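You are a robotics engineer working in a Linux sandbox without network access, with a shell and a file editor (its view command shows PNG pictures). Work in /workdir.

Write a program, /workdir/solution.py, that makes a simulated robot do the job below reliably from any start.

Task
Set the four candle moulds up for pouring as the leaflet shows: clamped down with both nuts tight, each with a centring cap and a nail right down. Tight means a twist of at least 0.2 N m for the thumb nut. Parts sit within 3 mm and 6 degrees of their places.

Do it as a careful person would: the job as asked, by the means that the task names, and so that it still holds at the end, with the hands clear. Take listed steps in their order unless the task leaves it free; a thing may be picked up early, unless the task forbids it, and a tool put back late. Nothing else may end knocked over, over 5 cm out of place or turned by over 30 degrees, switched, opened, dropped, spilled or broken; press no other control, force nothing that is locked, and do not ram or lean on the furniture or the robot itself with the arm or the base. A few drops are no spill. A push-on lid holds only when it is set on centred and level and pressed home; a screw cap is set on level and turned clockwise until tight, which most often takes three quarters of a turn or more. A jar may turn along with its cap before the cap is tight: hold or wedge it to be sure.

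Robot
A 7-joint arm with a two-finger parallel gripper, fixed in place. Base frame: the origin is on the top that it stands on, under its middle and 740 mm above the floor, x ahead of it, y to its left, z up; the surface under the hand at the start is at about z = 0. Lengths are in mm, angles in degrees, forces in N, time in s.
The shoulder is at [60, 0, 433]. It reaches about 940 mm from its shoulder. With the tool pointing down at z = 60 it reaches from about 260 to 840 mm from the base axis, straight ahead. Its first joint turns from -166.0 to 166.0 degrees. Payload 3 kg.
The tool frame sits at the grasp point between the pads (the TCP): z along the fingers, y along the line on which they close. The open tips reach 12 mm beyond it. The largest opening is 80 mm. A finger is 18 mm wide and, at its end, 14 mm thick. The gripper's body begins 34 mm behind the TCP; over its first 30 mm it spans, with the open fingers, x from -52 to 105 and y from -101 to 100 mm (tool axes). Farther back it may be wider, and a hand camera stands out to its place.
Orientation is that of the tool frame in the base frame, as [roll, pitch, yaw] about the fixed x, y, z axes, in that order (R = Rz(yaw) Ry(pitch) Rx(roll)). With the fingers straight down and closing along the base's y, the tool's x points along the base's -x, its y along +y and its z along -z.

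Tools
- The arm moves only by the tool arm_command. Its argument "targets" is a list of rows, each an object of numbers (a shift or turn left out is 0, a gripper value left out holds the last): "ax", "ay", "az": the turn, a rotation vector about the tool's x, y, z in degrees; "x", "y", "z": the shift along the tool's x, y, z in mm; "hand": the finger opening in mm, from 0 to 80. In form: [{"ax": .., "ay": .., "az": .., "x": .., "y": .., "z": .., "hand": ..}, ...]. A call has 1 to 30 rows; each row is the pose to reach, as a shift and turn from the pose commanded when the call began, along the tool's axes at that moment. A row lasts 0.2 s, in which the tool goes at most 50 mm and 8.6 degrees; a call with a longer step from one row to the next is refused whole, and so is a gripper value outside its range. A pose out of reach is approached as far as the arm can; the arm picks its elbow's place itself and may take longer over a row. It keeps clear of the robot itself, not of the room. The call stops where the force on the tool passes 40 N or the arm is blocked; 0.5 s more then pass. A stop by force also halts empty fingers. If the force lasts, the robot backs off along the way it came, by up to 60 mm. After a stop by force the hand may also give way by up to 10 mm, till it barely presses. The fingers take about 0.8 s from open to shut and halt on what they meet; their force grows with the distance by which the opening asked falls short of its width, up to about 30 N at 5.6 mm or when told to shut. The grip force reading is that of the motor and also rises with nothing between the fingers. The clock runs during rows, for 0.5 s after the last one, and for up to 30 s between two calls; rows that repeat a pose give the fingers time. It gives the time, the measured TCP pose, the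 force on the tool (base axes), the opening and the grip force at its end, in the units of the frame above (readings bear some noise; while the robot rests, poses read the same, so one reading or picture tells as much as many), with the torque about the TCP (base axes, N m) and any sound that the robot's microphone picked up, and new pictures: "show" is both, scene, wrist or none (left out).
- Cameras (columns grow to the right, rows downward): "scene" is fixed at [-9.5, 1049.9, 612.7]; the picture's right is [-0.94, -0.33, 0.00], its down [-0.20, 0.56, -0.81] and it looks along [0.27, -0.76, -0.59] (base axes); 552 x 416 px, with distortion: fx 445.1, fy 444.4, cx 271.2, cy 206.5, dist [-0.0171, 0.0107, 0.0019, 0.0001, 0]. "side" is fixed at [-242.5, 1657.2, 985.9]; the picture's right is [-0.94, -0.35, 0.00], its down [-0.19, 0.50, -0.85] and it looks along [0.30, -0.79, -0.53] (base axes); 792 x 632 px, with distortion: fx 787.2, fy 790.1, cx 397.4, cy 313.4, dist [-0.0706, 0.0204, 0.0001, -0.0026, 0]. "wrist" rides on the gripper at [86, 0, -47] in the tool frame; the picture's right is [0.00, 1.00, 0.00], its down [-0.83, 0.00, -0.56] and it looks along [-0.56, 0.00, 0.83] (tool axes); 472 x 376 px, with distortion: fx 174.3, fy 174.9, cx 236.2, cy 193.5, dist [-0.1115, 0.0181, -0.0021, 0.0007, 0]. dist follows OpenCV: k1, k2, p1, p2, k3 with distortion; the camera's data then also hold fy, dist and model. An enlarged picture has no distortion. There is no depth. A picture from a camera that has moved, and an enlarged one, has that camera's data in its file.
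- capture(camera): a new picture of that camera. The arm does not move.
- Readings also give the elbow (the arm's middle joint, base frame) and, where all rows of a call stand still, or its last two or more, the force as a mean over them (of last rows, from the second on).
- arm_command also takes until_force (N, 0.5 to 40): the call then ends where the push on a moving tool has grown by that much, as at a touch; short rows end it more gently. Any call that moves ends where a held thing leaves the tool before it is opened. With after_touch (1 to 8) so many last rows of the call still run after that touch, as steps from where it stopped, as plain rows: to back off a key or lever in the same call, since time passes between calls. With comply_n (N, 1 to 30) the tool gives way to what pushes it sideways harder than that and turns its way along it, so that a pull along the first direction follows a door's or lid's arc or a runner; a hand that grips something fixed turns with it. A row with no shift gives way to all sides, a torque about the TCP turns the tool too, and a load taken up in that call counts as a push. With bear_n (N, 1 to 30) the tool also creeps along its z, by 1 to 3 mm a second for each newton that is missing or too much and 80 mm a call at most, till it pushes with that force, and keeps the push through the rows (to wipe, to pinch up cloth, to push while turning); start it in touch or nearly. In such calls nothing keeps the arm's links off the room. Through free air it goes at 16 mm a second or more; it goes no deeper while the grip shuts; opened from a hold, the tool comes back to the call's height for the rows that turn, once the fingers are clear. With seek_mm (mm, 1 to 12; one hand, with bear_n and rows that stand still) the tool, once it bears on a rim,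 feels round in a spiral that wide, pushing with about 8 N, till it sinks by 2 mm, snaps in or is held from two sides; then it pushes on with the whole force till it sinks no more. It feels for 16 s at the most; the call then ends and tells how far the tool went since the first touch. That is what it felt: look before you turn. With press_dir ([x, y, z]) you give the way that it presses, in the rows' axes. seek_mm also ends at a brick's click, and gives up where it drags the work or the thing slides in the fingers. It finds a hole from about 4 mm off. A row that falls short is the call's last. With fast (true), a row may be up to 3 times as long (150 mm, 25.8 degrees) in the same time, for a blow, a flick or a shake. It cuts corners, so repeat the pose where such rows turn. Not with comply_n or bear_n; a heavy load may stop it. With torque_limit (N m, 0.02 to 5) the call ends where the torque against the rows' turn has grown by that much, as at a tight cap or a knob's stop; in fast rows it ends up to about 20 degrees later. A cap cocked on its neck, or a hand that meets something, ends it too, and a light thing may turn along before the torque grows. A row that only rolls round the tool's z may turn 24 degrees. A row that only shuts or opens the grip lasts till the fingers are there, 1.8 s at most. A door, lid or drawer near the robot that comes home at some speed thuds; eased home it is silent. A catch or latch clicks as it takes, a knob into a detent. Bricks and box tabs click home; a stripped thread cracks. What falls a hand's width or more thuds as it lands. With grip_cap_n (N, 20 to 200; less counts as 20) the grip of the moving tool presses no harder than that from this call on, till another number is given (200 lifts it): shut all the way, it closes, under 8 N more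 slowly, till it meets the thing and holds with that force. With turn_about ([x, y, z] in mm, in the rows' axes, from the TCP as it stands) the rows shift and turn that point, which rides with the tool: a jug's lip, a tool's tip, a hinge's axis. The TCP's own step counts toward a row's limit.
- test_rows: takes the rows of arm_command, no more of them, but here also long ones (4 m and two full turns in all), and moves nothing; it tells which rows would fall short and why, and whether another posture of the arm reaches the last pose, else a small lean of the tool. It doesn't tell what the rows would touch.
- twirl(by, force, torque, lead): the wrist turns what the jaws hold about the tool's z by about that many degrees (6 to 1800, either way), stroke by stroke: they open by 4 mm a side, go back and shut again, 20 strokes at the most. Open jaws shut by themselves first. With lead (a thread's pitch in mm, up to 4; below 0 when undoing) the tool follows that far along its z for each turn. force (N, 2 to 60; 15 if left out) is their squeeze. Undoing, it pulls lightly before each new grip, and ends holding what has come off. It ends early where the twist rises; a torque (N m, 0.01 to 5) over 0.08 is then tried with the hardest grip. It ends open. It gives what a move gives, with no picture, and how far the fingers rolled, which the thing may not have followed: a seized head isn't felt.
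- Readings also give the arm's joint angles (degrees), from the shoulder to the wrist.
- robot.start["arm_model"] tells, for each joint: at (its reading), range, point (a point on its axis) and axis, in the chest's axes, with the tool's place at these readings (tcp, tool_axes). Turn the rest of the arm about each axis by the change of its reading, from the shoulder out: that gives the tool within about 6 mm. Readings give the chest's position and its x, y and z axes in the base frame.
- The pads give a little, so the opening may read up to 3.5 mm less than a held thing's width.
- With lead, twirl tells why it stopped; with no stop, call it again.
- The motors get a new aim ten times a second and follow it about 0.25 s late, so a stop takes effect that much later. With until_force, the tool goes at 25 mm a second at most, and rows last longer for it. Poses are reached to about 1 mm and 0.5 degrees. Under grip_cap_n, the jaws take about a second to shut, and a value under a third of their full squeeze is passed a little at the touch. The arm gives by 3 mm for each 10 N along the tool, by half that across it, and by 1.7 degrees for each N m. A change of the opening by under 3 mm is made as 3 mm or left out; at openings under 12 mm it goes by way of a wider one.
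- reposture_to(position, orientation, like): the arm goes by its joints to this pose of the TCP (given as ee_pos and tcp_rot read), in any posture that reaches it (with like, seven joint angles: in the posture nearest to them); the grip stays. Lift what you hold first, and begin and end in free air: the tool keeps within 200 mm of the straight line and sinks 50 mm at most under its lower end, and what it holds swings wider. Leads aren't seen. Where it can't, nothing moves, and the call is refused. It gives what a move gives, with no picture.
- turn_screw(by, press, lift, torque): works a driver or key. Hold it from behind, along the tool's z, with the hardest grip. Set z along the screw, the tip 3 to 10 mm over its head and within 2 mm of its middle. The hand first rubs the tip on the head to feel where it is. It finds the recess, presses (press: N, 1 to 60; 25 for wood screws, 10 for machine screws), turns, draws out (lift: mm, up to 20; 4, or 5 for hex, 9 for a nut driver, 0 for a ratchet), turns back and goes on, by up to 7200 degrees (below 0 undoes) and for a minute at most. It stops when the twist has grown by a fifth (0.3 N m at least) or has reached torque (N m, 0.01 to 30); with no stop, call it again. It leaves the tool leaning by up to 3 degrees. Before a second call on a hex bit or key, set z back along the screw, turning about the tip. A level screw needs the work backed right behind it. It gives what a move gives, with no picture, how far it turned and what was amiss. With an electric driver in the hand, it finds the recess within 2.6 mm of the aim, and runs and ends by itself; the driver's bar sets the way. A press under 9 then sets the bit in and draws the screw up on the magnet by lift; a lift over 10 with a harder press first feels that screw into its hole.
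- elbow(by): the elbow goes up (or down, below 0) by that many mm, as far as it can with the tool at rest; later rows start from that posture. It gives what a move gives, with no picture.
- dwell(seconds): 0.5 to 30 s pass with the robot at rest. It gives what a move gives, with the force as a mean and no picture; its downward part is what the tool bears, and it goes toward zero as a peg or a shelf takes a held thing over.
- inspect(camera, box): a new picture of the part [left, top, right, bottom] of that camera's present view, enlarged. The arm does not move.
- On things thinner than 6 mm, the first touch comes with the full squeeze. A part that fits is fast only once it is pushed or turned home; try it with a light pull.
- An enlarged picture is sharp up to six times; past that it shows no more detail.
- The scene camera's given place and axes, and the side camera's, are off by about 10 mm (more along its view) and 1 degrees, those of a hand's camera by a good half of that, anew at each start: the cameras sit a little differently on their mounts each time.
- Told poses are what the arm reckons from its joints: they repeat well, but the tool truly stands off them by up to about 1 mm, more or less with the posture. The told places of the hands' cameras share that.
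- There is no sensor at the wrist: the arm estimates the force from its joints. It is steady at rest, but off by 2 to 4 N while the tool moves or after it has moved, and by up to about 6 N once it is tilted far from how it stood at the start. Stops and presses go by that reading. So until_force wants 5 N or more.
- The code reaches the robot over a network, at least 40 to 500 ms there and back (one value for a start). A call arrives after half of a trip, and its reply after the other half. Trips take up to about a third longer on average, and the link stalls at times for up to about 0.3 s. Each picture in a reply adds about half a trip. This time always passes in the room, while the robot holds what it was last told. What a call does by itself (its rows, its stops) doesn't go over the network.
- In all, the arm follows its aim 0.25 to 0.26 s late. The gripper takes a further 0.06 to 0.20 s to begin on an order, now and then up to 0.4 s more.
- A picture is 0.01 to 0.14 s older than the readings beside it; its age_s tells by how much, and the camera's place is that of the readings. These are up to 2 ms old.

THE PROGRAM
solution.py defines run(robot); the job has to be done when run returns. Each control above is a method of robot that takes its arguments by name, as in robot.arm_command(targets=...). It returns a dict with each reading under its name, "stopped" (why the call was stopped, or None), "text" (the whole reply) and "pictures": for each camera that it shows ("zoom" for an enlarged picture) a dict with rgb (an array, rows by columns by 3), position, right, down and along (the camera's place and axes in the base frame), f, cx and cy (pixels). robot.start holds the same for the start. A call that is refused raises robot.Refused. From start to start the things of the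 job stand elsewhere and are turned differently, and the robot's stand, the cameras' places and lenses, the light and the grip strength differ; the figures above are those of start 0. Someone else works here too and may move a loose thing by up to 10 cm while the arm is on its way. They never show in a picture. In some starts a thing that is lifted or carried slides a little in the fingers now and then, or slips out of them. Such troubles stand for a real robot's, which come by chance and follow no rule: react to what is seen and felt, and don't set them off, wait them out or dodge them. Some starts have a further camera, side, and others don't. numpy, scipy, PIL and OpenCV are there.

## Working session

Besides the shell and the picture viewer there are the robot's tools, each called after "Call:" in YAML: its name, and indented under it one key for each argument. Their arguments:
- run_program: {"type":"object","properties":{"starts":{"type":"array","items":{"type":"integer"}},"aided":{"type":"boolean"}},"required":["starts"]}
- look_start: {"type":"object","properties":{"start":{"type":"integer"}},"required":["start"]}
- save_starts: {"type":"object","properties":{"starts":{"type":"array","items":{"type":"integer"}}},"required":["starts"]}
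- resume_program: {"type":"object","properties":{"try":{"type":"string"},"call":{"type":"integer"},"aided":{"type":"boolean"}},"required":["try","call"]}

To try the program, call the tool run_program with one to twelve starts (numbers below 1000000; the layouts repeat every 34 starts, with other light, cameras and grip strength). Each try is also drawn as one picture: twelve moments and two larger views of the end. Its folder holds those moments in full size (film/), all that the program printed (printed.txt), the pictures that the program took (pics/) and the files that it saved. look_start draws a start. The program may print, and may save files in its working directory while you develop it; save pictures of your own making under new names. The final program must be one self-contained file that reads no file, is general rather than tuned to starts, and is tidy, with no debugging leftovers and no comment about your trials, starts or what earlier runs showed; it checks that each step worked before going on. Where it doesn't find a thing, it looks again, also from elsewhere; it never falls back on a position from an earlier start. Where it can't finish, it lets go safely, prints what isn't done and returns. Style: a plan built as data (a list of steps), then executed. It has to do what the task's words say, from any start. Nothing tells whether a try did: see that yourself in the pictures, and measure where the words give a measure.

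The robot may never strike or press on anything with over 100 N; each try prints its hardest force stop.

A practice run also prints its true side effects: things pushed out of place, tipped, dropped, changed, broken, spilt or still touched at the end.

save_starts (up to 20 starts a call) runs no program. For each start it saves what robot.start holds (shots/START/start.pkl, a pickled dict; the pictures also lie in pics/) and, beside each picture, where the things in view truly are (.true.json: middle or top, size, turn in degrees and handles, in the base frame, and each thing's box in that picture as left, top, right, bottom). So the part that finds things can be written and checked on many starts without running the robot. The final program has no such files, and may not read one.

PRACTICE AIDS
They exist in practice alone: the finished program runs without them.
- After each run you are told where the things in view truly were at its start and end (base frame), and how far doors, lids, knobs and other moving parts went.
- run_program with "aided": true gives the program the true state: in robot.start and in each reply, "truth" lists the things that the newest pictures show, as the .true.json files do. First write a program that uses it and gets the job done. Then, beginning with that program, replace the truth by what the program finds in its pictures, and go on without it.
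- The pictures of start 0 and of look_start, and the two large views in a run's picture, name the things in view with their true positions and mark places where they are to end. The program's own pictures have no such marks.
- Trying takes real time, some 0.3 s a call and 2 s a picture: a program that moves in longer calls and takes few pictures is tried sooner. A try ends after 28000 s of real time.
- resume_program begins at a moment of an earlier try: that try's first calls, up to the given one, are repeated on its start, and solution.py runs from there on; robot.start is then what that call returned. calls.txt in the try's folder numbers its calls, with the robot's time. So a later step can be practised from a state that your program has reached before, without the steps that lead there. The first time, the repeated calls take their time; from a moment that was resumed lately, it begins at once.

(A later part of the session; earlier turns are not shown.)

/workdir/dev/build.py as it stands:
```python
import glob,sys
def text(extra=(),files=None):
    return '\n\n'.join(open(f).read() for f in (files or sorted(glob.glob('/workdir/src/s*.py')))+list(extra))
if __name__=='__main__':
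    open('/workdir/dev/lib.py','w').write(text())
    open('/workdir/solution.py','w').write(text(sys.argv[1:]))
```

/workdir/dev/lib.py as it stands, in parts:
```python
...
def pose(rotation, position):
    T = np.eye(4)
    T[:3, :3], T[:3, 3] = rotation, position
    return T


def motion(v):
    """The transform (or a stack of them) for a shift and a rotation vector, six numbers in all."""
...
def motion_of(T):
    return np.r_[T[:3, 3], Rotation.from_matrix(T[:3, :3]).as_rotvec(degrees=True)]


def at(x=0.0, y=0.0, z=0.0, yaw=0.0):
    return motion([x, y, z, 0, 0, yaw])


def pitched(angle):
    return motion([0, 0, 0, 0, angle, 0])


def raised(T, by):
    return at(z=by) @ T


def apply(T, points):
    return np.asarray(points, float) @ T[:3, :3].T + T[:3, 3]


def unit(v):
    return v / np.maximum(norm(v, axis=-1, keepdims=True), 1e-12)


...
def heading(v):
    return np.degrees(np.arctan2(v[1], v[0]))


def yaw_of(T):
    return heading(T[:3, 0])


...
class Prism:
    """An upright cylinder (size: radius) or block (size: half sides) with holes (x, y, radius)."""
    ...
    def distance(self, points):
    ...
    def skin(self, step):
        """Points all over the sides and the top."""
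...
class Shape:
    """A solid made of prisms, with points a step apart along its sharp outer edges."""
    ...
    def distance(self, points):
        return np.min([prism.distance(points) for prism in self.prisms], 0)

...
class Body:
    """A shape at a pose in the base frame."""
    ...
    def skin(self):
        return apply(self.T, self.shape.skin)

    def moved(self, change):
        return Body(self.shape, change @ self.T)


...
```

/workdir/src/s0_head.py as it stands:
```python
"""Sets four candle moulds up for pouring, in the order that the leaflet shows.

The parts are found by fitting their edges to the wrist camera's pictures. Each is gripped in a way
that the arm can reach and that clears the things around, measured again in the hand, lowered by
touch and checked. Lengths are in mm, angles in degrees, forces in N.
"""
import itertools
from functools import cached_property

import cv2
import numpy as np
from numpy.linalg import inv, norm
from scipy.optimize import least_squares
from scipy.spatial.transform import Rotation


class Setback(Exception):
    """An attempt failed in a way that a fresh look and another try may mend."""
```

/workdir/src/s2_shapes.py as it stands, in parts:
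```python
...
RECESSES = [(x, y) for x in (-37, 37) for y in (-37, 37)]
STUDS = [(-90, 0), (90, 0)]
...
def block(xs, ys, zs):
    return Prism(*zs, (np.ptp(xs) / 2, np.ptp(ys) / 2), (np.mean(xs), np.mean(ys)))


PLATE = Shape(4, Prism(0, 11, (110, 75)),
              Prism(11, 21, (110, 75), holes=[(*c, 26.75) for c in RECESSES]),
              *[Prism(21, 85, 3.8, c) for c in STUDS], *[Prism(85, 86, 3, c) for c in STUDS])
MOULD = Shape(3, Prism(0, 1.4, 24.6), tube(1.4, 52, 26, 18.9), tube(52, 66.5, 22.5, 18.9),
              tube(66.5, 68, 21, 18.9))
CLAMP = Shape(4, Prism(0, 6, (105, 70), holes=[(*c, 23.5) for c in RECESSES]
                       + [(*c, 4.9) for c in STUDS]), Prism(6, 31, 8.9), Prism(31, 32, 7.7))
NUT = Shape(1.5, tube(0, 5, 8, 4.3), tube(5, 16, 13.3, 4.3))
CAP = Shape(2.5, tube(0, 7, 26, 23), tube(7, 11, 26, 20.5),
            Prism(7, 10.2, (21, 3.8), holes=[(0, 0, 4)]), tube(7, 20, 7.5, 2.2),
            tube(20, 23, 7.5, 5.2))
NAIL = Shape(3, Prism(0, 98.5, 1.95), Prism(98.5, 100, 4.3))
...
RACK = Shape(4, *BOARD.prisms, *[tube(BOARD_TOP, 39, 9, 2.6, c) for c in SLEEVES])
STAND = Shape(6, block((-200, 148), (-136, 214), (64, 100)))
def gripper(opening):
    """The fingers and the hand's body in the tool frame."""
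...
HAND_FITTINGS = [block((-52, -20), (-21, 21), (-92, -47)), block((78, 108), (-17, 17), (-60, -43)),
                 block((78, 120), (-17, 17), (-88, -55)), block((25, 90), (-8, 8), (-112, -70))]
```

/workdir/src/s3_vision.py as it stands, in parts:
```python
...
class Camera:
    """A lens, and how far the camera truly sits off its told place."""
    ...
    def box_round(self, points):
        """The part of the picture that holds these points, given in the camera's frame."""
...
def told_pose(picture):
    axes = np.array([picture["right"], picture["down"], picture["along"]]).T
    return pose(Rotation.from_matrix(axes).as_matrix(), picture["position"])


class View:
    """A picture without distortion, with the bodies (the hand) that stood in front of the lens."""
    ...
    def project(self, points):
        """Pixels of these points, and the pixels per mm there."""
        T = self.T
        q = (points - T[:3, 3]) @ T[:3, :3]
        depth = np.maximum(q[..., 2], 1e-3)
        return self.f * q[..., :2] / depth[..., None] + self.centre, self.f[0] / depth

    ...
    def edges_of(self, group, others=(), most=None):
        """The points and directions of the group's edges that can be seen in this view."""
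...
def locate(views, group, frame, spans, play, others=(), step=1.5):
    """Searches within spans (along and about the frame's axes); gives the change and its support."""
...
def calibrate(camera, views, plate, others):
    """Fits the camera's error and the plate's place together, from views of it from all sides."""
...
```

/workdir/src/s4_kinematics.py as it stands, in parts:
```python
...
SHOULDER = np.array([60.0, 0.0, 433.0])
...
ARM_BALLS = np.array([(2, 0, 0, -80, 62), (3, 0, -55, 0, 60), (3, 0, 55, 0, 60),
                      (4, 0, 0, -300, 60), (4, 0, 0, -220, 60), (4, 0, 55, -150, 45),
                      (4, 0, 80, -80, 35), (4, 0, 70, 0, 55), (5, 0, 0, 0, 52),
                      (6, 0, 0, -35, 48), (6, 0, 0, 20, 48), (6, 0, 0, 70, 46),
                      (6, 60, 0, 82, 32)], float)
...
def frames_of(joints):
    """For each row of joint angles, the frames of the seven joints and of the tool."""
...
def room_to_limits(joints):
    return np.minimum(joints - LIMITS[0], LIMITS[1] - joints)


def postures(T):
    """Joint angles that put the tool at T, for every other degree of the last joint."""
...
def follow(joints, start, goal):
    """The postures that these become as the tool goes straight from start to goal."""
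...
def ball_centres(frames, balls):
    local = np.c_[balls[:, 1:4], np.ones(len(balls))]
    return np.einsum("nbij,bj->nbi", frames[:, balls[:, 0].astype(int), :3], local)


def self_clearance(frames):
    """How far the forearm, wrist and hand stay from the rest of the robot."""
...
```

```bash
cd /workdir && sed -i 's/^from scipy.spatial.transform import Rotation/from scipy.spatial import cKDTree\nfrom scipy.spatial.transform import Rotation/' src/s0_head.py && cat > src/s5_planning.py <<'EOF'
# ---------------------------------------------------------------------------------------- planning

FINGERS_DOWN = np.diag([1.0, -1.0, -1.0, 1.0])
PAD_MIDDLE = 3


def grip_pose(height, yaw, lean=0):
    """The tool with its pads at a height on the z axis and its camera toward yaw.

    A lean above zero tips the hand away from the camera's side.
    """
    return at(0, 0, height, yaw) @ FINGERS_DOWN @ pitched(lean) @ at(z=-PAD_MIDDLE)


def shortfall(value, least, ample):
    """A cost that is 0 from ample up, 1 at least, and infinite below that."""
    return np.where(value < least, np.inf, (np.maximum(ample - value, 0) / (ample - least)) ** 2)


class Space:
    """The free space among a set of bodies."""

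    def __init__(self, bodies):
        self.cloud = np.vstack([body.skin for body in bodies])
        self.tree = cKDTree(self.cloud)

    def near(self, T, middle, radius):
        return apply(inv(T), self.cloud[self.tree.query_ball_point(apply(T, middle), radius)])

    def hand_gaps(self, T, opening):
        """The room left round the fingers, and round the rest of the hand."""
        points = self.near(T, (20, 0, -50), 160)
        points = points[(points[:, 2] < 40) & (points[:, 0] > -80)]
        gaps = []
        for piece in gripper(opening) + HAND_FITTINGS:
            middle = apply(T, (*piece.centre, (piece.z0 + piece.z1) / 2))
            height = middle[2] - abs(T[2, :3]) @ (*piece.size, (piece.z1 - piece.z0) / 2)
            gaps.append(min(piece.distance(points).min(initial=25), height))
        return min(gaps[:6]), min(gaps[6:])

    def body_gap(self, shape, T):
        return shape.distance(self.near(T, shape.middle, shape.radius + 25)).min(initial=25)

    def arm_gaps(self, frames):
        gaps = self.tree.query(ball_centres(frames, ARM_BALLS), distance_upper_bound=130)[0]
        return (gaps - ARM_BALLS[:, 4]).min(1)

    def posture_costs(self, joints):
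        frames = frames_of(joints)
        awkward = (joints[:, 2] / 150) ** 2 + (joints[:, 4] / 200) ** 2
        stretched = shortfall(joints[:, 3], 36, 55)
        return (awkward + stretched + 1.5 * shortfall(room_to_limits(joints), 3, 24).sum(1)
                + 3 * shortfall(self_clearance(frames), 14, 50)
                + 3 * shortfall(self.arm_gaps(frames), 12, 50))

    def best_posture(self, poses, present):
        """The cost of going straight through these poses, and the posture to begin that in."""
        first = joints = postures(poses[0])
        cost = 0.5 * abs(first - present).max(1, initial=0) / 180
        for start, goal in zip([None, *poses], poses):
            if not len(cost):
                break
            if start is not None:
                joints = follow(joints, start, goal)
                cost[norm(frames_of(joints)[:, 7, :3, 3] - goal[:3, 3], axis=1) > 1] = np.inf
            cost = cost + self.posture_costs(joints) / len(poses)
            keep = np.isfinite(cost)
            first, joints, cost = first[keep], joints[keep], cost[keep]
        return (cost.min(), first[cost.argmin()]) if len(cost) else (np.inf, None)

    def cheapest(self, options, opening, present, bound=np.inf):
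        """The best of these (cost, poses, label) options, as (total cost, posture, label)."""
        best = (bound, None, None)
        for cost, poses, label in sorted(options, key=lambda option: option[0]):
            for T in poses[::-1]:
                if cost < best[0]:
                    fingers, hand = self.hand_gaps(T, opening)
                    cost += 1.5 * shortfall(fingers, 0.5, 5) + 2 * shortfall(hand, 4, 18)
            if cost < best[0]:
                effort, joints = self.best_posture(poses, present)
                if cost + effort < best[0]:
                    best = (cost + effort, joints, label)
        return best

    def is_clear(self, start, goal, opening, load):
        """Whether the arm can swing between two postures; load is a body in the tool frame."""
        n = 2 + int(abs(goal - start).max() / 1.5)
        frames = frames_of(np.linspace(start, goal, n))
        if self_clearance(frames).min() < 12 or self.arm_gaps(frames).min() < 10:
            return False

        def gap(T):
            carried = self.body_gap(load.shape, T @ load.T) if load else np.inf
            return min(carried, *self.hand_gaps(T, opening))

        tools = frames[:, 7]
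        needed = min(15, gap(tools[0]) - 1, gap(tools[-1]) - 1)
        order = sorted(range(n), key=lambda k: k % 8)
        return all(gap(tools[k]) >= needed for k in order)

    def route(self, start, goal, opening, load):
        """Postures that lead clear of everything to the goal, over a higher way where need be."""
        def lifted(joints, up, out):
            T = frames_of(joints)[0, 7]
            away = out * unit(T[:2, 3] - SHOULDER[:2])
            return follow(joints, T, at(*away, up) @ T)[0]

        if self.is_clear(start, goal, opening, load):
            return [goal]
        heights = frames_of([start, goal])[:, 7, 2, 3]
        for rise, out in itertools.product((0, 30, 70, 120, 190), (0, 50, -50)):
            a, b = (lifted(q, heights.max() - z + rise, out * (rise > 50))
                    for q, z in zip((start, goal), heights))
            halfway = (a + b) / 2
            sag = heights.max() + rise - frames_of(halfway)[0, 7, 2, 3]
            for way in ([a, b], [a, lifted(halfway, max(sag, 0) + 20, 2 * out), b]):
                way = [q for q in way if min(abs(q - start).max(), abs(q - goal).max()) > 0.5]
                if all(room_to_limits(q).min() > 2 for q in way) and all(
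                        self.is_clear(p, q, opening, load)
                        for p, q in zip([start, *way], [*way, goal])):
                    return [*way, goal]
        raise Setback("the arm has no clear way there")
EOF
cat > src/s6_arm.py <<'EOF'
# --------------------------------------------------------------------------------------- the robot


class Arm:
    """The robot's controls in terms of poses in the base frame."""

    def __init__(self, robot):
        self.robot, self.reading = robot, robot.start
        pictures = robot.start["pictures"]
        self.cameras = {name: Camera(picture) for name, picture in pictures.items()}
        self.places = {name: told_pose(picture) for name, picture in pictures.items()}
        self.places["wrist"] = inv(self.T) @ self.places["wrist"]

    @property
    def T(self):
        rotation = Rotation.from_euler("xyz", self.reading["tcp_rot"], degrees=True)
        return pose(rotation.as_matrix(), self.reading["ee_pos"])

    @property
    def joints(self):
        return np.array(self.reading["joint angles"], float)

    @property
    def opening(self):
        return self.reading["width"]

    def call(self, control, **arguments):
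        try:
            reply = getattr(self.robot, control)(**arguments)
        except self.robot.Refused as refusal:
            raise Setback(f"{control} was refused: {refusal}") from refusal
        if "ee_pos" in reply:
            self.reading = reply
        return reply

    def rows(self, steps, hand=None, **options):
        rows = [dict(zip(("x", "y", "z", "ax", "ay", "az"), map(float, step))) for step in steps]
        if hand is not None:
            rows = [dict(row, hand=float(hand)) for row in rows]
        return self.call("arm_command", targets=rows, **options)

    def move(self, T, step=20, **options):
        """Goes straight to T, by step mm a row."""
        way = motion_of(inv(self.T) @ T)
        n = min(1 + int(max(norm(way[:3]) / step, norm(way[3:]) / 7)), 30)
        return self.rows([way * (k + 1) / n for k in range(n)], **options)

    def settle(self, T):
        """Goes to T and takes out what is left of the error."""
        for _ in range(3):
            miss = motion_of(inv(self.T) @ T)
            if norm(miss[:3]) < 0.25 and norm(miss[3:]) < 0.25 or self.move(T)["stopped"]:
                break

    def set_opening(self, opening):
        return self.rows(np.zeros((2, 6)), hand=np.clip(opening, 0, 80))

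    def swing(self, joints):
        T = frames_of(joints)[0, 7]
        angles = Rotation.from_matrix(T[:3, :3]).as_euler("xyz", degrees=True)
        return self.call("reposture_to", position=T[:3, 3].tolist(), orientation=angles.tolist(),
                         like=joints.tolist())

    def look(self, points, name="wrist"):
        """A picture enlarged to these points."""
        camera = self.cameras[name]
        place = self.T @ self.places[name] if name == "wrist" else self.places[name]
        box = camera.box_round(apply(inv(place @ camera.error), points))
        picture = self.call("inspect", camera=name, box=box)["pictures"]["zoom"]
        pieces = gripper(self.opening) + ([] if name == "wrist" else HAND_FITTINGS)
        return View(picture, camera, [Body(Shape(30, *pieces), self.T)])
EOF
cat > dev/dbg.py <<'EOF'
import time, pickle
np.set_printoptions(precision=2,suppress=True,linewidth=200)
_call=Arm.call
NC=[0]
def _logged(self,control,**a):
    NC[0]+=1
    try:r=_call(self,control,**a)
    except Setback as e:
        print(f'#{NC[0]}',e);raise
    if 'truth' in r and r['truth']: self.truth=r['truth']
    if 'ee_pos' in r:
        extra=[l for l in r['text'].split('\n') if l.split(':')[0] not in ('time_s','ee_pos','tcp_rot','ft_force','torque','width','grasp_force','joint angles','elbow',"joints allow a turn about the tool's z of",'chest position','chest axes')]
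        o={k:(np.round(v,2).tolist()) for k,v in a.items() if k not in('targets','position','orientation','like')}
        if 'targets' in a:o['to']=[round(v,1) for v in a['targets'][-1].values()]
        if 'like' in a:o['dq']=np.round(self.joints-a['like']).astype(int).tolist()
        print(f'#{NC[0]}',control[:5],o,'t',r['time_s'],r['ee_pos'],'F',r['ft_force'],'w',r['width'],r['grasp_force'],np.round(self.joints).astype(int).tolist() if 'like' in a else '',r['torque'] if control=='twirl' or 'torque_limit' in a else '',r['stopped'] or '',extra or '')
    return r
Arm.call=_logged
def draw(view,group,others=(),name=None,S=2):
    im=cv2.resize(view.rgb[:,:,::-1],None,fx=S,fy=S,interpolation=cv2.INTER_CUBIC)
    for g,o,c in ((group,others,(0,255,0)),):
        if g:
            for u in view.project(view.edges_of(g,o)[0])[0]: cv2.circle(im,tuple(int(v) for v in ((u+.5)*S-.5)*8),10,c,-1,cv2.LINE_AA,3)
    if name: cv2.imwrite(f'd{NC[0]:04d}_{name}.jpg',im)
    return im
def show(T): return np.r_[T[:3,3],Rotation.from_matrix(T[:3,:3]).as_euler('xyz',degrees=True)]
EOF
cat > dev/x1.py <<'EOF'
def around(bodies,m): 
    P=np.vstack([b.skin[::7] for b in bodies]);return (P[:,None]+np.vstack([np.eye(3),-np.eye(3)])*m).reshape(-1,3)
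def run(robot):
    arm=Arm(robot)
    SH={'cooling plate':PLATE,'single mould':MOULD,'centring cap':CAP,'long nail':NAIL,'clamp plate':CLAMP,'thumb nut':NUT}
    parts=[Body(SH[t['name']],at(*t['centre'][:2],t['foot_top_z'][0],t['yaw'])) for t in robot.start['truth']]
    of=lambda s:[p for p in parts if p.shape is s]
    plate=of(PLATE)[0];c=np.mean([n.T[:3,3] for n in of(NAIL)],0)
    rack=Body(RACK,at(c[0],c[1],0,yaw_of(of(NAIL)[0].T))@at(y=46))
    leaf=Body(Shape(10,block((-210,210),(0,5),(0,300))),rack.T@at(335,160)@motion([0,0,0,-22,0,0]))
    fixed=[Body(STAND,np.eye(4)),rack,leaf]
    def travel(q,load=None,skip=None):
        for j in Space(fixed+[p for p in parts if p is not skip]).route(arm.joints,q,arm.opening,load): arm.swing(j)
    sp=Space(fixed+parts);views=[]
    az=heading(plate.T[:2,3]-SHOULDER[:2])
    for yaw,z,back in ((az+100,150,0),(az+200,190,30),(az+300,150,20)):
        T=at(*plate.T[:2,3],0,yaw)@at(back)@grip_pose(z,0)
        travel(sp.best_posture([T],arm.joints)[1]);views.append(arm.look(around([plate],5)))
    calibrate(arm.cameras['wrist'],views,plate,[p for p in parts if p is not plate]);print('cal',motion_of(arm.cameras['wrist'].error),show(plate.T))
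    placed=[plate]
    def transfer(part,seat,hold,width,up,down,leans,yaws,entry):
        others=fixed+[p for p in parts if p is not part];sp=Space(others);B=plate.T@seat;best=(np.inf,)
        t0=time.time()
        for lean in leans:
            h=hold(lean)
            for y in range(0,360,15):
                G=grip_pose(h,y,lean);c0=abs(lean)/30
                c1,q1,_=sp.cheapest([(c0,[raised(part.T@G,up),part.T@G],0)],width,arm.joints,best[0])
                if q1 is None: continue
                c2,q2,k=sp.cheapest([(c1,[raised(B@at(yaw=k)@G,down),B@at(yaw=k)@G],k) for k in yaws],width,q1,best[0])
                if q2 is not None: best=(c2,q1,q2,G,k,lean,y)
        c2,q1,q2,G,k,lean,y=best;print('plan',c2,lean,y,k,'%.1fs'%(time.time()-t0))
        arm.set_opening(width);travel(q1)
        v=arm.look(around([part],5))
        rot=[0,0,4] if part.shape in(CAP,CLAMP) else [0,0,0]
        ch,s=locate([v],[part],part.T,[3,3,0]+rot,[3,3,.5]+([1,1,0] if part.shape is NAIL else rot),others);part.T=ch@part.T;print('seen',show(part.T),s);draw(v,[part],others,'pick')
        arm.move(raised(part.T@G,18));arm.settle(raised(part.T@G,18));arm.move(part.T@G,step=5,until_force=8);arm.settle(part.T@G)
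        arm.set_opening(0);H=inv(arm.T)@part.T
        arm.move(raised(arm.T,up));travel(q2,Body(part.shape,H),part)
        part.T=arm.T@H;print('H0',show(H))
        v=arm.look(around([part,Body(part.shape,raised(B,entry))],12))
        ch,s=locate([v],[part],arm.T,[2,0,2,0,0,0],[2,1,2,1,2,1],others);part.T=ch@part.T;H=inv(arm.T)@part.T;print('H1',show(H),s)
        ch,s=locate([v],placed,B,[2,2,0,0,0,0],[2,2,1,0,0,.2],[part]);print('target',motion_of(inv(B)@ch@B),s);B=ch@B
        draw(v,[part]+[p.moved(ch) for p in placed],(),'place')
        goal=B@at(yaw=k)@inv(H)
        arm.settle(raised(goal,entry+4))
        r=arm.move(raised(goal,-3 if part.shape is not NAIL else 8),step=2.5,until_force=7)
        print('short',motion_of(inv(B@at(yaw=k))@arm.T@H))
        part.T=plate.T@seat@at(yaw=k);placed.append(part)
        return H
    def leave(w,up=40):
        arm.set_opening(w);arm.move(raised(arm.T,up));v=arm.look(around(placed[-1:],10));p=placed[-1]
        ch,s=locate([v],[p],p.T,[2,2,6,0,0,0],[2,2,5,1,1,1],placed[:-1]);print('after',show(inv(plate.T)@ch@p.T),s);draw(v,[p.moved(ch)],placed[:-1],'after')
    for m,c in zip(of(MOULD),RECESSES):
        transfer(m,at(*c,11),lambda l:62.5,55,80,35,[0],range(0,360,30),10);leave(52)
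    transfer(of(CLAMP)[0],at(0,0,63),lambda l:19,35,110,45,[0],(0,180),23);leave(30)
    for n,c in zip(of(NUT),STUDS):
        transfer(n,at(*c,83),lambda l:13,38,70,25,[0],range(0,360,30),3)
        arm.look(around([n],30),'scene')
        arm.call('twirl',by=360,force=15,torque=0.3,lead=1.25)
        arm.look(around([n],30),'scene')
        for k in range(3):
            r=arm.call('twirl',by=1500,force=15,torque=0.3,lead=1.25)
            arm.look(around([n],30),'scene')
            if r['stopped']:break
        n.T=plate.T@at(*c,69);leave(36)
    transfer(of(CAP)[3],at(*RECESSES[0],72),lambda l:12.5+9*(np.cos(np.radians(l))+abs(np.sin(np.radians(l)))),28,60,35,[0,20,40],(0,180),7)
    arm.look(around(placed[-1:],30),'scene')
    arm.move(raised(arm.T,-12),step=1.5,until_force=22);arm.look(around(placed[-1:],30),'scene');arm.move(raised(arm.T,5));leave(28)
    transfer(of(NAIL)[3],at(*RECESSES[0],15),lambda l:86,20,60,105,[0],range(0,360,30),80)
    arm.look(around(placed[-1:],30),'scene');leave(20);arm.look(around(placed[-1:],30),'scene')
EOF
python3 dev/build.py dev/dbg.py dev/x1.py
```

```text
(no output)
```

Call:
run_program:
  starts: [0]
  aided: true

```text
start 0: the program crashed; ended at 57 s after 42 calls; force stops 0; side effects: pm mould1 is still touched; picture: runs/005_start0/film.png
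truly, at the start (base frame, mm): cooling plate middle [257.0, 368.0, 43.0], turned -98.0 degrees; single mould middle [297.0, 179.0, 43.0], turned -91.0 degrees; centring cap middle [202.0, 182.0, 21.0], turned -91.0 degrees; long nail middle [274.0, 688.0, 59.0], turned -90.0 degrees; single mould middle [311.0, 97.0, 43.0], turned -7.0 degrees; centring cap middle [200.0, 100.0, 21.0], turned -91.0 degrees; long nail middle [274.0, 643.0, 59.0], turned -90.0 degrees; single mould middle [392.0, 177.0, 43.0], turned -91.0 degrees; centring cap middle [198.0, 18.0, 21.0], turned -91.0 degrees; long nail middle [274.0, 598.0, 59.0], turned -90.0 degrees; single mould middle [390.0, 95.0, 43.0], turned -91.0 degrees; centring cap middle [293.0, 15.0, 21.0], turned -91.0 degrees; long nail middle [274.0, 553.0, 59.0], turned -90.0 degrees; clamp plate middle [382.0, 620.0, 25.0], turned -90.0 degrees; thumb nut middle [201.0, 686.0, 17.0], turned -119.0 degrees; thumb nut middle [212.0, 575.0, 17.0], turned -90.0 degrees
truly, at the end (base frame, mm): cooling plate middle [257.0, 368.0, 43.0], turned -98.0 degrees; single mould middle [226.0, 409.0, 44.0], turned -69.0 degrees; centring cap middle [202.0, 182.0, 21.0], turned -91.0 degrees; long nail middle [274.0, 688.0, 59.0], turned -90.0 degrees; single mould middle [311.0, 96.0, 124.0], turned -6.0 degrees; centring cap middle [200.0, 100.0, 21.0], turned -91.0 degrees; long nail middle [274.0, 643.0, 59.0], turned -90.0 degrees; single mould middle [392.0, 177.0, 43.0], turned -91.0 degrees; centring cap middle [198.0, 18.0, 21.0], turned -91.0 degrees; long nail middle [274.0, 598.0, 59.0], turned -90.0 degrees; single mould middle [390.0, 95.0, 43.0], turned -91.0 degrees; centring cap middle [293.0, 15.0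, 21.0], turned -91.0 degrees; long nail middle [274.0, 553.0, 59.0], turned -90.0 degrees; clamp plate middle [382.0, 620.0, 25.0], turned -90.0 degrees; thumb nut middle [201.0, 686.0, 17.0], turned -119.0 degrees; thumb nut middle [212.0, 575.0, 17.0], turned -90.0 degrees
  
#38 arm_c {'to': [1.0, -0.2, -0.3, 0.4, 0.1, -0.6]} t 53.0 [311.3, 97.9, 74.3] F [1.8, 2.1, 0.1] w 54.7 0.1    
#39 arm_c {'to': [-0.9, 0.2, -0.3, -0.2, 0.3, 0.3]} t 53.7 [311.6, 96.8, 74.3] F [1.2, 1.9, 0.3] w 54.7 0.1    
#40 arm_c {'to': [0.0, 0.0, 0.0, 0.0, 0.0, 0.0, 0.0]} t 55.3 [311.2, 96.7, 74.3] F [1.9, 1.5, 0.4] w 44.5 30.6    ['mean force: [1.7, 1.64, 0.48]']
#41 arm_c {'to': [0.1, 0.1, -80.0, 0.0, 0.0, 0.0]} t 57.0 [310.9, 96.2, 154.7] F [0.8, 1.5, 0.0] w 44.5 29.7    
#42 reposture_to was refused: it found no way there; nothing moved
Traceback (most recent call last):
  File "solution.py", line 748, in call
    reply = getattr(self.robot, control)(**arguments)
Refused: it found no way there; nothing moved

The above exception was the direct cause of the following exception:

Traceback (most recent call last):
  File "solution.py", line 875, in run
    transfer(m,at(*c,11),lambda l:62.5,55,80,35,[0],range(0,360,30),10);leave(52)
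    ~~~~~~~~^^^^^^^^^^^^^^^^^^^^^^^^^^^^^^^^^^^^^^^^^^^^^^^^^^^^^^^^^^^
  File "solution.py", line 859, in transfer
    arm.move(raised(arm.T,up));travel(q2,Body(part.shape,H),part)
                               ~~~~~~^^^^^^^^^^^^^^^^^^^^^^^^^^^^
  File "solution.py", line 833, in travel
    for j in Space(fixed+[p for p in parts if p is not skip]).route(arm.joints,q,arm.opening,load): arm.swing(j)
                                                                                                    ~~~~~~~~~^^^
  File "solution.py", line 780, in swing
    return self.call("reposture_to", position=T[:3, 3].tolist(), orientation=angles.tolist(),
           ~~~~~~~~~^^^^^^^^^^^^^^^^^^^^^^^^^^^^^^^^^^^^^^^^^^^^^^^^^^^^^^^^^^^^^^^^^^^^^^^^^
  File "solution.py", line 799, in _logged
    try:r=_call(self,control,**a)
          ~~~~~^^^^^^^^^^^^^^^^^^
  File "solution.py", line 750, in call
    raise Setback(f"{control} was refused: {refusal}") from refusal
<run_path>.Setback: reposture_to was refused: it found no way there; nothing moved
```

```bash
cd /workdir; head -52 runs/005_start0/printed.txt | cut -c1-190
```

```text
#1 repos {'dq': [0, 0, 0, 0, 0, 0, 0]} t 2.1 [257.3, 367.8, 153.1] F [1.5, 1.2, 0.6] w 80.0 0.0 [72, 16, -8, 152, 9, 13, 73]   
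#3 repos {'dq': [-2, 0, 2, 0, 0, 0, 0]} t 5.1 [252.6, 338.0, 192.5] F [0.9, 2.7, -0.3] w 80.0 0.0 [55, 5, 5, 158, -1, 17, -21]   
#5 repos {'dq': [-2, 0, 2, 0, -2, 0, 2]} t 8.0 [277.0, 368.5, 152.8] F [0.7, 1.0, 0.4] w 80.0 0.0 [38, 18, 18, 149, -21, 15, -107]   
cal [ 4.27  0.4  -0.35  0.13 -0.53  0.29] [256.86 368.06   0.     0.     0.   -98.17]
plan 1.134899954943137 0 330 30 5.1s
#7 arm_c {'to': [0.0, 0.0, 0.0, 0.0, 0.0, 0.0, 55.0]} t 14.8 [277.1, 368.6, 153.0] F [0.8, 1.2, 0.5] w 55.0 0.1    ['mean force: [0.88, 1.11, 0.45]']
#8 repos {'dq': [-4, -1, 4, 0, -3, -1, 2]} t 17.4 [297.3, 179.1, 154.2] F [0.5, 3.0, 1.3] w 55.0 0.1 [97, 10, -44, 168, 55, 8, -61]   
seen [296.4  179.12   9.57   0.     0.   -91.  ] 0.9057947133590656
#10 arm_c {'to': [0.4, 0.9, 61.1, -0.1, -0.0, -0.1]} t 18.9 [295.7, 178.9, 92.9] F [0.8, 1.5, 0.7] w 55.0 0.0    
#11 arm_c {'to': [-0.5, -0.5, -0.2, -0.1, 0.0, 0.1]} t 19.7 [296.9, 179.2, 93.2] F [-0.2, 0.9, 0.7] w 55.0 0.0    
#12 arm_c {'to': [0.3, 0.4, 0.1, -0.1, -0.1, 0.1]} t 20.4 [296.0, 178.8, 93.0] F [0.1, 1.1, 0.8] w 55.0 0.0    
#13 arm_c {'to': [-0.5, -0.2, -0.1, 0.3, 0.3, 0.1]} t 21.2 [296.3, 179.8, 93.6] F [0.2, 0.7, -0.2] w 55.0 0.0    
#14 arm_c {'until_force': 8, 'to': [0.5, -0.4, 18.5, 0.0, -0.1, -0.4]} t 22.5 [296.8, 179.2, 75.3] F [0.1, 2.3, 0.9] w 55.0 0.1    
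#15 arm_c {'to': [0.3, 0.3, 0.2, -0.1, 0.0, 0.1]} t 23.3 [295.9, 179.0, 75.3] F [0.6, 2.2, 0.6] w 55.0 0.1    
#16 arm_c {'to': [-0.4, -0.4, 0.2, -0.1, 0.0, 0.1]} t 24.0 [296.8, 179.3, 75.3] F [0.1, 2.0, 0.5] w 55.0 0.1    
#17 arm_c {'to': [0.4, 0.3, 0.2, -0.1, 0.0, 0.2]} t 25.1 [296.6, 179.2, 74.9] F [-0.9, 1.8, 1.0] w 55.0 0.1    
#18 arm_c {'to': [0.0, 0.0, 0.0, 0.0, 0.0, 0.0, 0.0]} t 26.9 [296.3, 178.9, 74.2] F [-0.7, 1.6, 1.2] w 44.5 30.5    ['mean force: [-1.13, 1.71, 1.42]']
#19 arm_c {'to': [0.1, 0.6, -80.0, -0.0, 0.0, -0.0]} t 28.3 [295.9, 178.9, 155.0] F [0.5, 1.2, -2.1] w 44.5 29.8    
#20 repos {'dq': [-1, 0, 0, 0, -2, 0, 2]} t 30.0 [225.1, 409.7, 111.2] F [0.8, 0.2, -2.1] w 44.5 30.1 [78, 26, -7, 145, 16, 10, -25]   
H0 [  -0.35   -0.42   64.62 -179.6     0.11  -30.1 ]
H1 [  -1.08   -0.38   64.9  -179.67    0.19  -30.1 ] 0.8352363461429292
target [-0.13  0.12  0.57  0.    0.   -0.13] 0.907406292869472
#22 arm_c {'to': [0.7, -0.5, 20.7, -0.6, -0.0, 0.2]} t 31.2 [225.4, 409.6, 90.7] F [0.8, 1.6, -0.4] w 44.5 29.9    
#23 arm_c {'to': [0.6, -0.2, 0.2, 0.1, 0.1, 0.2]} t 32.0 [225.7, 408.6, 90.5] F [0.2, 2.1, -0.5] w 44.5 30.1    
#24 arm_c {'to': [-0.3, 0.2, 0.0, 0.1, 0.0, -0.3]} t 32.7 [225.7, 408.6, 90.2] F [0.5, 2.4, -0.7] w 44.5 29.6    
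#25 arm_c {'until_force': 7, 'to': [-0.4, 0.1, 16.7, 0.1, -0.0, 0.2]} t 34.6 [225.8, 408.9, 75.3] F [0.4, 0.7, 3.0] w 44.5 29.9    
short [ 0.11  0.1  -1.17 -0.1   0.06  0.2 ]
#26 arm_c {'to': [0.0, 0.0, 0.0, 0.0, 0.0, 0.0, 52.0]} t 35.8 [225.8, 408.9, 74.3] F [1.4, 1.2, 1.0] w 51.8 0.4    ['mean force: [1.08, 1.17, 1.52]']
#27 arm_c {'to': [-0.0, 0.3, -40.0, 0.0, -0.0, -0.0]} t 36.9 [225.4, 409.1, 113.9] F [1.7, 0.3, -1.2] w 51.5 0.0    
after [-36.59 -36.89  10.24  -0.07  -0.06  30.  ] 0.8660890277298977
plan 1.2513482232955535 0 60 180 4.7s
#29 arm_c {'to': [0.0, 0.0, 0.0, 0.0, 0.0, 0.0, 55.0]} t 42.8 [225.5, 409.2, 113.6] F [1.5, 0.2, -1.2] w 54.7 0.1    ['mean force: [1.46, 0.16, -1.23]']
#30 repos {'dq': [1, 0, -1, 0, 1, 0, 0]} t 46.3 [310.7, 97.1, 154.9] F [1.2, 1.9, -0.2] w 54.7 0.0 [-9, 20, 42, 152, 132, -18, 25]   
seen [310.95  97.05   9.06   0.     0.    -7.  ] 0.9032246958000608
#32 arm_c {'to': [0.2, 0.1, 62.3, 0.1, 0.1, -0.2]} t 47.9 [311.1, 96.7, 92.2] F [0.2, 1.8, 3.5] w 54.7 0.1    
#33 arm_c {'to': [0.2, -0.3, -0.4, -0.1, -0.3, 0.3]} t 48.6 [311.1, 96.7, 92.4] F [0.1, 1.7, 2.0] w 54.7 0.1    
#34 arm_c {'to': [0.2, -0.3, -0.2, -0.3, 0.2, -0.2]} t 49.4 [311.1, 98.1, 93.2] F [0.1, 1.6, 1.2] w 54.7 0.1    
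#35 arm_c {'to': [-0.9, 0.5, 0.6, 0.4, 0.0, -0.2]} t 50.1 [310.4, 96.5, 92.7] F [0.4, 2.1, 0.7] w 54.7 0.0    
#36 arm_c {'until_force': 8, 'to': [0.7, 0.1, 18.1, -0.0, -0.3, 0.3]} t 51.5 [311.4, 97.5, 74.7] F [0.8, 2.5, 0.6] w 54.7 0.0    
#37 arm_c {'to': [-0.6, -0.1, 0.1, -0.3, 0.2, 0.3]} t 52.2 [310.5, 96.1, 74.3] F [1.0, 3.1, 0.1] w 54.7 0.1    
#38 arm_c {'to': [1.0, -0.2, -0.3, 0.4, 0.1, -0.6]} t 53.0 [311.3, 97.9, 74.3] F [1.8, 2.1, 0.1] w 54.7 0.1    
#39 arm_c {'to': [-0.9, 0.2, -0.3, -0.2, 0.3, 0.3]} t 53.7 [311.6, 96.8, 74.3] F [1.2, 1.9, 0.3] w 54.7 0.1    
#40 arm_c {'to': [0.0, 0.0, 0.0, 0.0, 0.0, 0.0, 0.0]} t 55.3 [311.2, 96.7, 74.3] F [1.9, 1.5, 0.4] w 44.5 30.6    ['mean force: [1.7, 1.64, 0.48]']
#41 arm_c {'to': [0.1, 0.1, -80.0, 0.0, 0.0, 0.0]} t 57.0 [310.9, 96.2, 154.7] F [0.8, 1.5, 0.0] w 44.5 29.7    
#42 reposture_to was refused: it found no way there; nothing moved
Traceback (most recent call last):
  File "solution.py", line 748, in call
    reply = getattr(self.robot, control)(**arguments)
```

```bash
cd /workdir && python3 - <<'EOF'
import re
s=open('src/s6_arm.py').read()
s=s.replace('''        self.places["wrist"] = inv(self.T) @ self.places["wrist"]
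''','''        self.places["wrist"] = inv(self.T) @ self.places["wrist"]
        self.aim = self.T
''')
s=s.replace('''    def call(self, control, **arguments):
''','''    def call(self, control, aim=None, **arguments):
        """Calls a control; aim is the pose that it leaves commanded unless it is stopped."""
''')
s=s.replace('''            self.reading = reply
''','''            self.reading = reply
            arrived = aim is not None and norm(motion_of(inv(aim) @ self.T)) < 2.5
            self.aim = aim if arrived and not reply["stopped"] else self.T
''')
s=s.replace('self.call("arm_command", targets','self.call("arm_command", self.aim @ motion(steps[-1]), targets')
s=s.replace('way = motion_of(inv(self.T) @ T)','way = motion_of(inv(self.aim) @ T)')
s=re.sub(r'    def settle.*?break\n\n','',s,flags=re.S)
s=s.replace('''self.call("reposture_to", position=T[:3, 3].tolist(), orientation=angles.tolist(),
                         like''','''self.call("reposture_to", T, position=T[:3, 3].tolist(),
                         orientation=angles.tolist(), like''')
open('src/s6_arm.py','w').write(s)
s=open('dev/dbg.py').read()
s=s.replace("def _logged(self,control,**a):","_log=open('log.txt','w');_print=print\ndef print(*a): _print(*a,file=_log,flush=True)\ndef _logged(self,control,aim=None,**a):").replace("_call(self,control,**a)","_call(self,control,aim,**a)").replace("print(f'#{NC[0]}',e)","print(f'#{NC[0]}',e,self.joints,np.array(a.get('like',0)))")
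s=s.replace("r['ee_pos'],'F'","r['ee_pos'],'e',np.round(self.T[:3,3]-aim[:3,3],1).tolist() if aim is not None else '','F'").replace("'chest axes')]","'chest axes','mean force')]")
open('dev/dbg.py','w').write(s)
s=open('dev/x1.py').read()
s=s.replace("arm.settle(raised(part.T@G,18));","").replace(";arm.settle(part.T@G)","").replace("arm.settle(","arm.move(")
s=s.replace("at(*c,11)","at(*c,10)").replace("at(0,0,63)","at(0,0,62)").replace("[0],72)","[0],71)")
s=s.replace("arm.opening,load): arm.swing(j)","""arm.opening,load):
            try:arm.swing(j)
            except Setback:
                for jj in np.linspace(arm.joints,j,5)[1:]:arm.swing(jj)""")
s=s.replace("def run(robot):","def run(robot):\n    try:run2(robot)\n    except Exception:\n        import traceback;print(traceback.format_exc()[-600:])\ndef run2(robot):")
open('dev/x1.py','w').write(s)
s=open('src/s2_shapes.py').read()
s=s.replace("Prism(0, 11, (110","Prism(0, 10, (110").replace("Prism(11, 21, (110","Prism(10, 21, (110")
open('src/s2_shapes.py','w').write(s)
EOF
python3 dev/build.py dev/dbg.py dev/x1.py
```

```text
(no output)
```

Call:
run_program:
  starts: [0]
  aided: true

```text
start 0: the program ran to its end; ended at 357 s after 114 calls; force stops 0; side effects: none; picture: runs/006_start0/film.png
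truly, at the start (base frame, mm): cooling plate middle [257.0, 368.0, 43.0], turned -98.0 degrees; single mould middle [297.0, 179.0, 43.0], turned -91.0 degrees; centring cap middle [202.0, 182.0, 21.0], turned -91.0 degrees; long nail middle [274.0, 688.0, 59.0], turned -90.0 degrees; single mould middle [311.0, 97.0, 43.0], turned -7.0 degrees; centring cap middle [200.0, 100.0, 21.0], turned -91.0 degrees; long nail middle [274.0, 643.0, 59.0], turned -90.0 degrees; single mould middle [392.0, 177.0, 43.0], turned -91.0 degrees; centring cap middle [198.0, 18.0, 21.0], turned -91.0 degrees; long nail middle [274.0, 598.0, 59.0], turned -90.0 degrees; single mould middle [390.0, 95.0, 43.0], turned -91.0 degrees; centring cap middle [293.0, 15.0, 21.0], turned -91.0 degrees; long nail middle [274.0, 553.0, 59.0], turned -90.0 degrees; clamp plate middle [382.0, 620.0, 25.0], turned -90.0 degrees; thumb nut middle [201.0, 686.0, 17.0], turned -119.0 degrees; thumb nut middle [212.0, 575.0, 17.0], turned -90.0 degrees
truly, at the end (base frame, mm): cooling plate middle [257.0, 368.0, 43.0], turned -98.0 degrees; single mould middle [225.0, 409.0, 44.0], turned -68.0 degrees; centring cap middle [202.0, 182.0, 21.0], turned -91.0 degrees; long nail middle [274.0, 688.0, 59.0], turned -90.0 degrees; single mould middle [298.0, 399.0, 44.0], turned 83.0 degrees; centring cap middle [200.0, 100.0, 21.0], turned -91.0 degrees; long nail middle [274.0, 643.0, 59.0], turned -90.0 degrees; single mould middle [215.0, 337.0, 44.0], turned -69.0 degrees; centring cap middle [198.0, 18.0, 21.0], turned -91.0 degrees; long nail middle [274.0, 598.0, 59.0], turned -90.0 degrees; single mould middle [288.0, 327.0, 44.0], turned -38.0 degrees; centring cap middle [293.0, 15.0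, 21.0], turned -91.0 degrees; long nail middle [274.0, 553.0, 59.0], turned -90.0 degrees; clamp plate middle [257.0, 369.0, 83.0], turned -97.0 degrees; thumb nut middle [269.0, 457.0, 74.0], turned 89.0 degrees; thumb nut middle [212.0, 575.0, 17.0], turned -90.0 degrees
```

```bash
cd /workdir; grep -v "^#.*\(arm_c {'to\|repos {\)" runs/006_start0/log.txt | cut -c1-300
```

```text
cal [ 4.1  -0.05 -0.31  0.04 -0.48  0.24] [257.01 367.93   0.     0.     0.   -98.12]
plan 1.1343839526870065 0 330 30 4.7s
seen [296.73 179.25   9.22   0.     0.   -91.  ] 0.8966749189204609
#11 arm_c {'until_force': 8, 'to': [0.0, -0.0, 18.0, -0.0, -0.0, 0.0]} t 19.8 [296.9, 179.7, 74.8] e [0.2, 0.5, 0.1] F [-0.9, 0.9, 1.8] w 55.0 0.1    
H0 [  0.45   0.11  65.58 179.78  -0.01 -30.  ]
H1 [  0.43   0.27  65.83 179.83   0.01 -30.  ] 0.8092717990569606
target [ 0.08 -0.05  0.56  0.    0.   -0.1 ] 0.9139172279788478
#17 arm_c {'until_force': 7, 'to': [0.0, 0.0, 17.0, 0.0, -0.0, 0.0]} t 28.5 [225.6, 410.1, 76.0] e [-0.1, 0.1, 2.6] F [-0.5, 0.9, 1.2] w 44.5 29.7   stopped in row 7: the force on the tool changed by as much as was asked; the commanded pose now lies on the row's line, as far along as the tool got ["
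short [-0.03 -0.15 -0.39 -0.09 -0.06  0.02]
after [-36.95 -36.97  10.18  -0.02  -0.01  30.  ] 0.8549813135737365
plan 1.2543040094038835 0 60 180 4.7s
seen [310.87  97.23   9.18   0.     0.    -7.  ] 0.894379041698809
#25 arm_c {'until_force': 8, 'to': [0.0, 0.0, 18.0, 0.0, -0.0, 0.0]} t 42.8 [311.1, 97.3, 74.5] e [0.2, 0.1, -0.2] F [0.0, 1.0, 1.7] w 54.7 0.2    
#28 reposture_to was refused: it found no way there; nothing moved [-14.2  21.3  48.  153.5 126.3 -19.8  30.8] [ 36.66   3.7   16.54 165.22  89.26   2.23  47.5 ]
H0 [   0.03   -0.25   65.32 -179.78    0.01   60.1 ]
H1 [  -0.13   -0.04   65.42 -179.65    0.04   60.1 ] 0.8733193030117533
target [-0.02 -0.14  0.18  0.    0.   -0.07] 0.8754815613788239
#37 arm_c {'until_force': 7, 'to': [0.1, -0.0, 17.0, -0.0, 0.0, 0.0]} t 57.3 [298.2, 399.6, 75.5] e [-0.1, 0.0, 2.9] F [-0.7, 0.5, 1.7] w 44.5 29.6   stopped in row 7: the force on the tool changed by as much as was asked; the commanded pose now lies on the row's line, as far along as the tool got [
short [ 0.25  0.34 -0.1   0.25 -0.21 -0.01]
after [-37.04  36.64  10.07   0.16  -0.11 180.  ] 0.8366173107147745
plan 0.36717032265978766 0 210 30 4.2s
seen [391.72 177.19   9.     0.     0.   -91.  ] 0.8986516882583333
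#45 arm_c {'until_force': 8, 'to': [-0.0, 0.0, 18.0, -0.0, -0.0, -0.0]} t 69.1 [391.3, 176.6, 74.5] e [-0.4, -0.6, 0.0] F [0.0, 0.0, 1.6] w 54.7 0.1    
H0 [   0.64   -0.14   65.6   179.95   -0.09 -150.  ]
H1 [  -0.05    0.2    65.71  179.88   -0.15 -150.  ] 0.854504630185341
target [ 0.11  0.47 -0.25  0.    0.   -0.07] 0.8508725981565906
#53 arm_c {'until_force': 7, 'to': [0.1, -0.0, 17.0, -0.0, 0.0, 0.0]} t 79.0 [215.3, 336.7, 75.5] e [0.1, 0.4, 3.0] F [-0.7, 2.4, 2.0] w 44.5 30.1   stopped in row 7: the force on the tool changed by as much as was asked; the commanded pose now lies on the row's line, as far along as the tool got ["
short [-0.66  0.35  0.05  0.14  0.3  -0.11]
after [ 36.56 -37.08  10.04  -0.01   0.13  30.  ] 0.8535018757977091
plan 0.5461554437477047 0 180 60 2.9s
seen [389.65  95.09   9.01   0.     0.   -91.  ] 0.9019508759095693
#61 arm_c {'until_force': 8, 'to': [0.0, 0.0, 18.0, 0.0, 0.0, -0.0]} t 90.8 [389.8, 95.0, 74.7] e [0.1, -0.1, 0.2] F [0.4, 1.9, 0.1] w 54.7 0.2    
H0 [  -0.14    0.26   65.69 -179.9     0.2  -180.  ]
H1 [  -0.39   -0.31   65.76 -179.93    0.15 -180.  ] 0.845399428292353
target [ 0.5   0.29 -0.26  0.    0.   -0.07] 0.7773209079196642
#67 arm_c {'until_force': 7, 'to': [-0.0, 0.0, 17.0, -0.0, -0.0, -0.0]} t 98.9 [288.1, 326.3, 75.6] e [-0.6, 0.3, 3.1] F [1.1, 0.5, 2.2] w 44.5 29.7   stopped in row 7: the force on the tool changed by as much as was asked; the commanded pose now lies on the row's line, as far along as the tool got 
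short [-1.06 -0.03  0.1   0.07  0.35  0.09]
after [36.31 36.39 10.35  0.02  0.22 60.  ] 0.8448433961420557
plan 0.6947329316356858 0 90 0 0.2s
seen [381.75 620.1    8.65   0.     0.   -90.19] 0.9082157760755879
#76 arm_c {'until_force': 8, 'to': [-0.0, 0.0, 18.0, 0.0, -0.0, -0.0]} t 112.0 [382.2, 619.8, 30.3] e [0.5, -0.3, -0.3] F [1.5, 0.2, 1.5] w 34.6 0.2    
H0 [  -0.42   -0.16   21.86 -179.9     0.1    89.99]
H1 [  -0.53    0.42   21.57 -179.77    0.06   89.95] 0.8164815641315163
target [ 0.41 -0.03  0.22  0.    0.    0.01] 0.7289418987997934
#84 arm_c {'until_force': 7, 'to': [0.1, 0.0, 30.0, 0.0, -0.0, 0.0]} t 124.2 [257.5, 368.1, 83.7] e [-0.1, 0.3, 2.9] F [-0.5, 1.6, 1.5] w 17.9 30.1   stopped in row 13: the force on the tool changed by as much as was asked; the commanded pose now lies on the row's line, as far along as the tool got 
short [-0.3  -0.11 -0.09  0.03  0.14  0.06]
after [-0.36 -0.04 61.58  0.15 -0.04  0.04] 0.7437692068132232
plan 0.8257673353492707 0 300 0 0.8s
seen [ 200.58  686.21    9.19    0.      0.   -119.  ] 0.8813406522319495
#94 arm_c {'until_force': 8, 'to': [0.0, 0.0, 18.0, -0.0, -0.0, -0.0]} t 138.4 [200.1, 686.5, 24.7] e [-0.5, 0.3, -0.5] F [0.3, 1.8, 1.5] w 38.1 0.1    
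H0 [ -0.45  -0.14  15.81 179.81  -0.12 -60.1 ]
H1 [  -0.22   -0.08   16.03 -179.82   -0.08  -60.1 ] 0.8582785310065544
target [ 0.4  -0.57  0.43  0.    0.   -0.15] 0.7333561621165838
#102 arm_c {'until_force': 7, 'to': [-0.0, -0.0, 10.0, -0.0, 0.0, 0.0]} t 147.5 [268.8, 456.7, 96.4] e [-0.1, -0.0, -0.1] F [0.8, 1.3, 0.9] w 24.6 29.9    
short [ 0.03 -0.08 -3.06  0.1   0.03  0.27]
#104 twirl {'by': 360, 'force': 15, 'torque': 0.3, 'lead': 1.25} t 175.9 [269.3, 456.8, 95.3] e  F [-0.1, 1.0, -1.1] w 38.7 0.0  [0.0, 0.02, -0.24]  ['fingers rolled: 360.0', 'strokes: 4']
#106 twirl {'by': 1500, 'force': 15, 'torque': 0.3, 'lead': 1.25} t 238.4 [269.1, 456.8, 91.5] e  F [0.3, 1.5, -0.1] w 38.7 0.1  [0.06, 0.02, -0.16]  ['fingers rolled: 1000.0', 'strokes: 7']
#108 twirl {'by': 1500, 'force': 15, 'torque': 0.3, 'lead': 1.25} t 299.8 [269.1, 456.8, 88.4] e  F [1.3, 0.8, 1.0] w 38.7 0.1  [0.01, 0.38, -0.04]  ['fingers rolled: 900.0', 'strokes: 6']
#110 twirl {'by': 1500, 'force': 15, 'torque': 0.3, 'lead': 1.25} t 354.9 [268.7, 456.7, 86.9] e  F [1.0, 1.2, 0.1] w 38.4 0.0  [-0.14, 0.32, 0.0] the twist at the wrist rose to the torque asked for ['fingers rolled: 448.0', 'strokes: 6', 'stopped: the twist at the wrist rose to the torque asked for
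after [-89.81  -1.04  66.51  -0.     0.06  -0.  ] 0.7688338432093524
Traceback (most recent call last):
  File "solution.py", line 823, in run
    try:run2(robot)
        ~~~~^^^^^^^
  File "solution.py", line 884, in run2
    transfer(n,at(*c,83),lambda l:13,38,70,25,[0],range(0,360,30),3)
    ~~~~~~~~^^^^^^^^^^^^^^^^^^^^^^^^^^^^^^^^^^^^^^^^^^^^^^^^^^^^^^^^
  File "solution.py", line 858, in transfer
    c2,q1,q2,G,k,lean,y=best;print('plan',c2,lean,y,k,'%.1fs'%(time.time()-t0))
    ^^^^^^^^^^^^^^^^^^^
ValueError: not enough values to unpack (expected 7, got 1)
```

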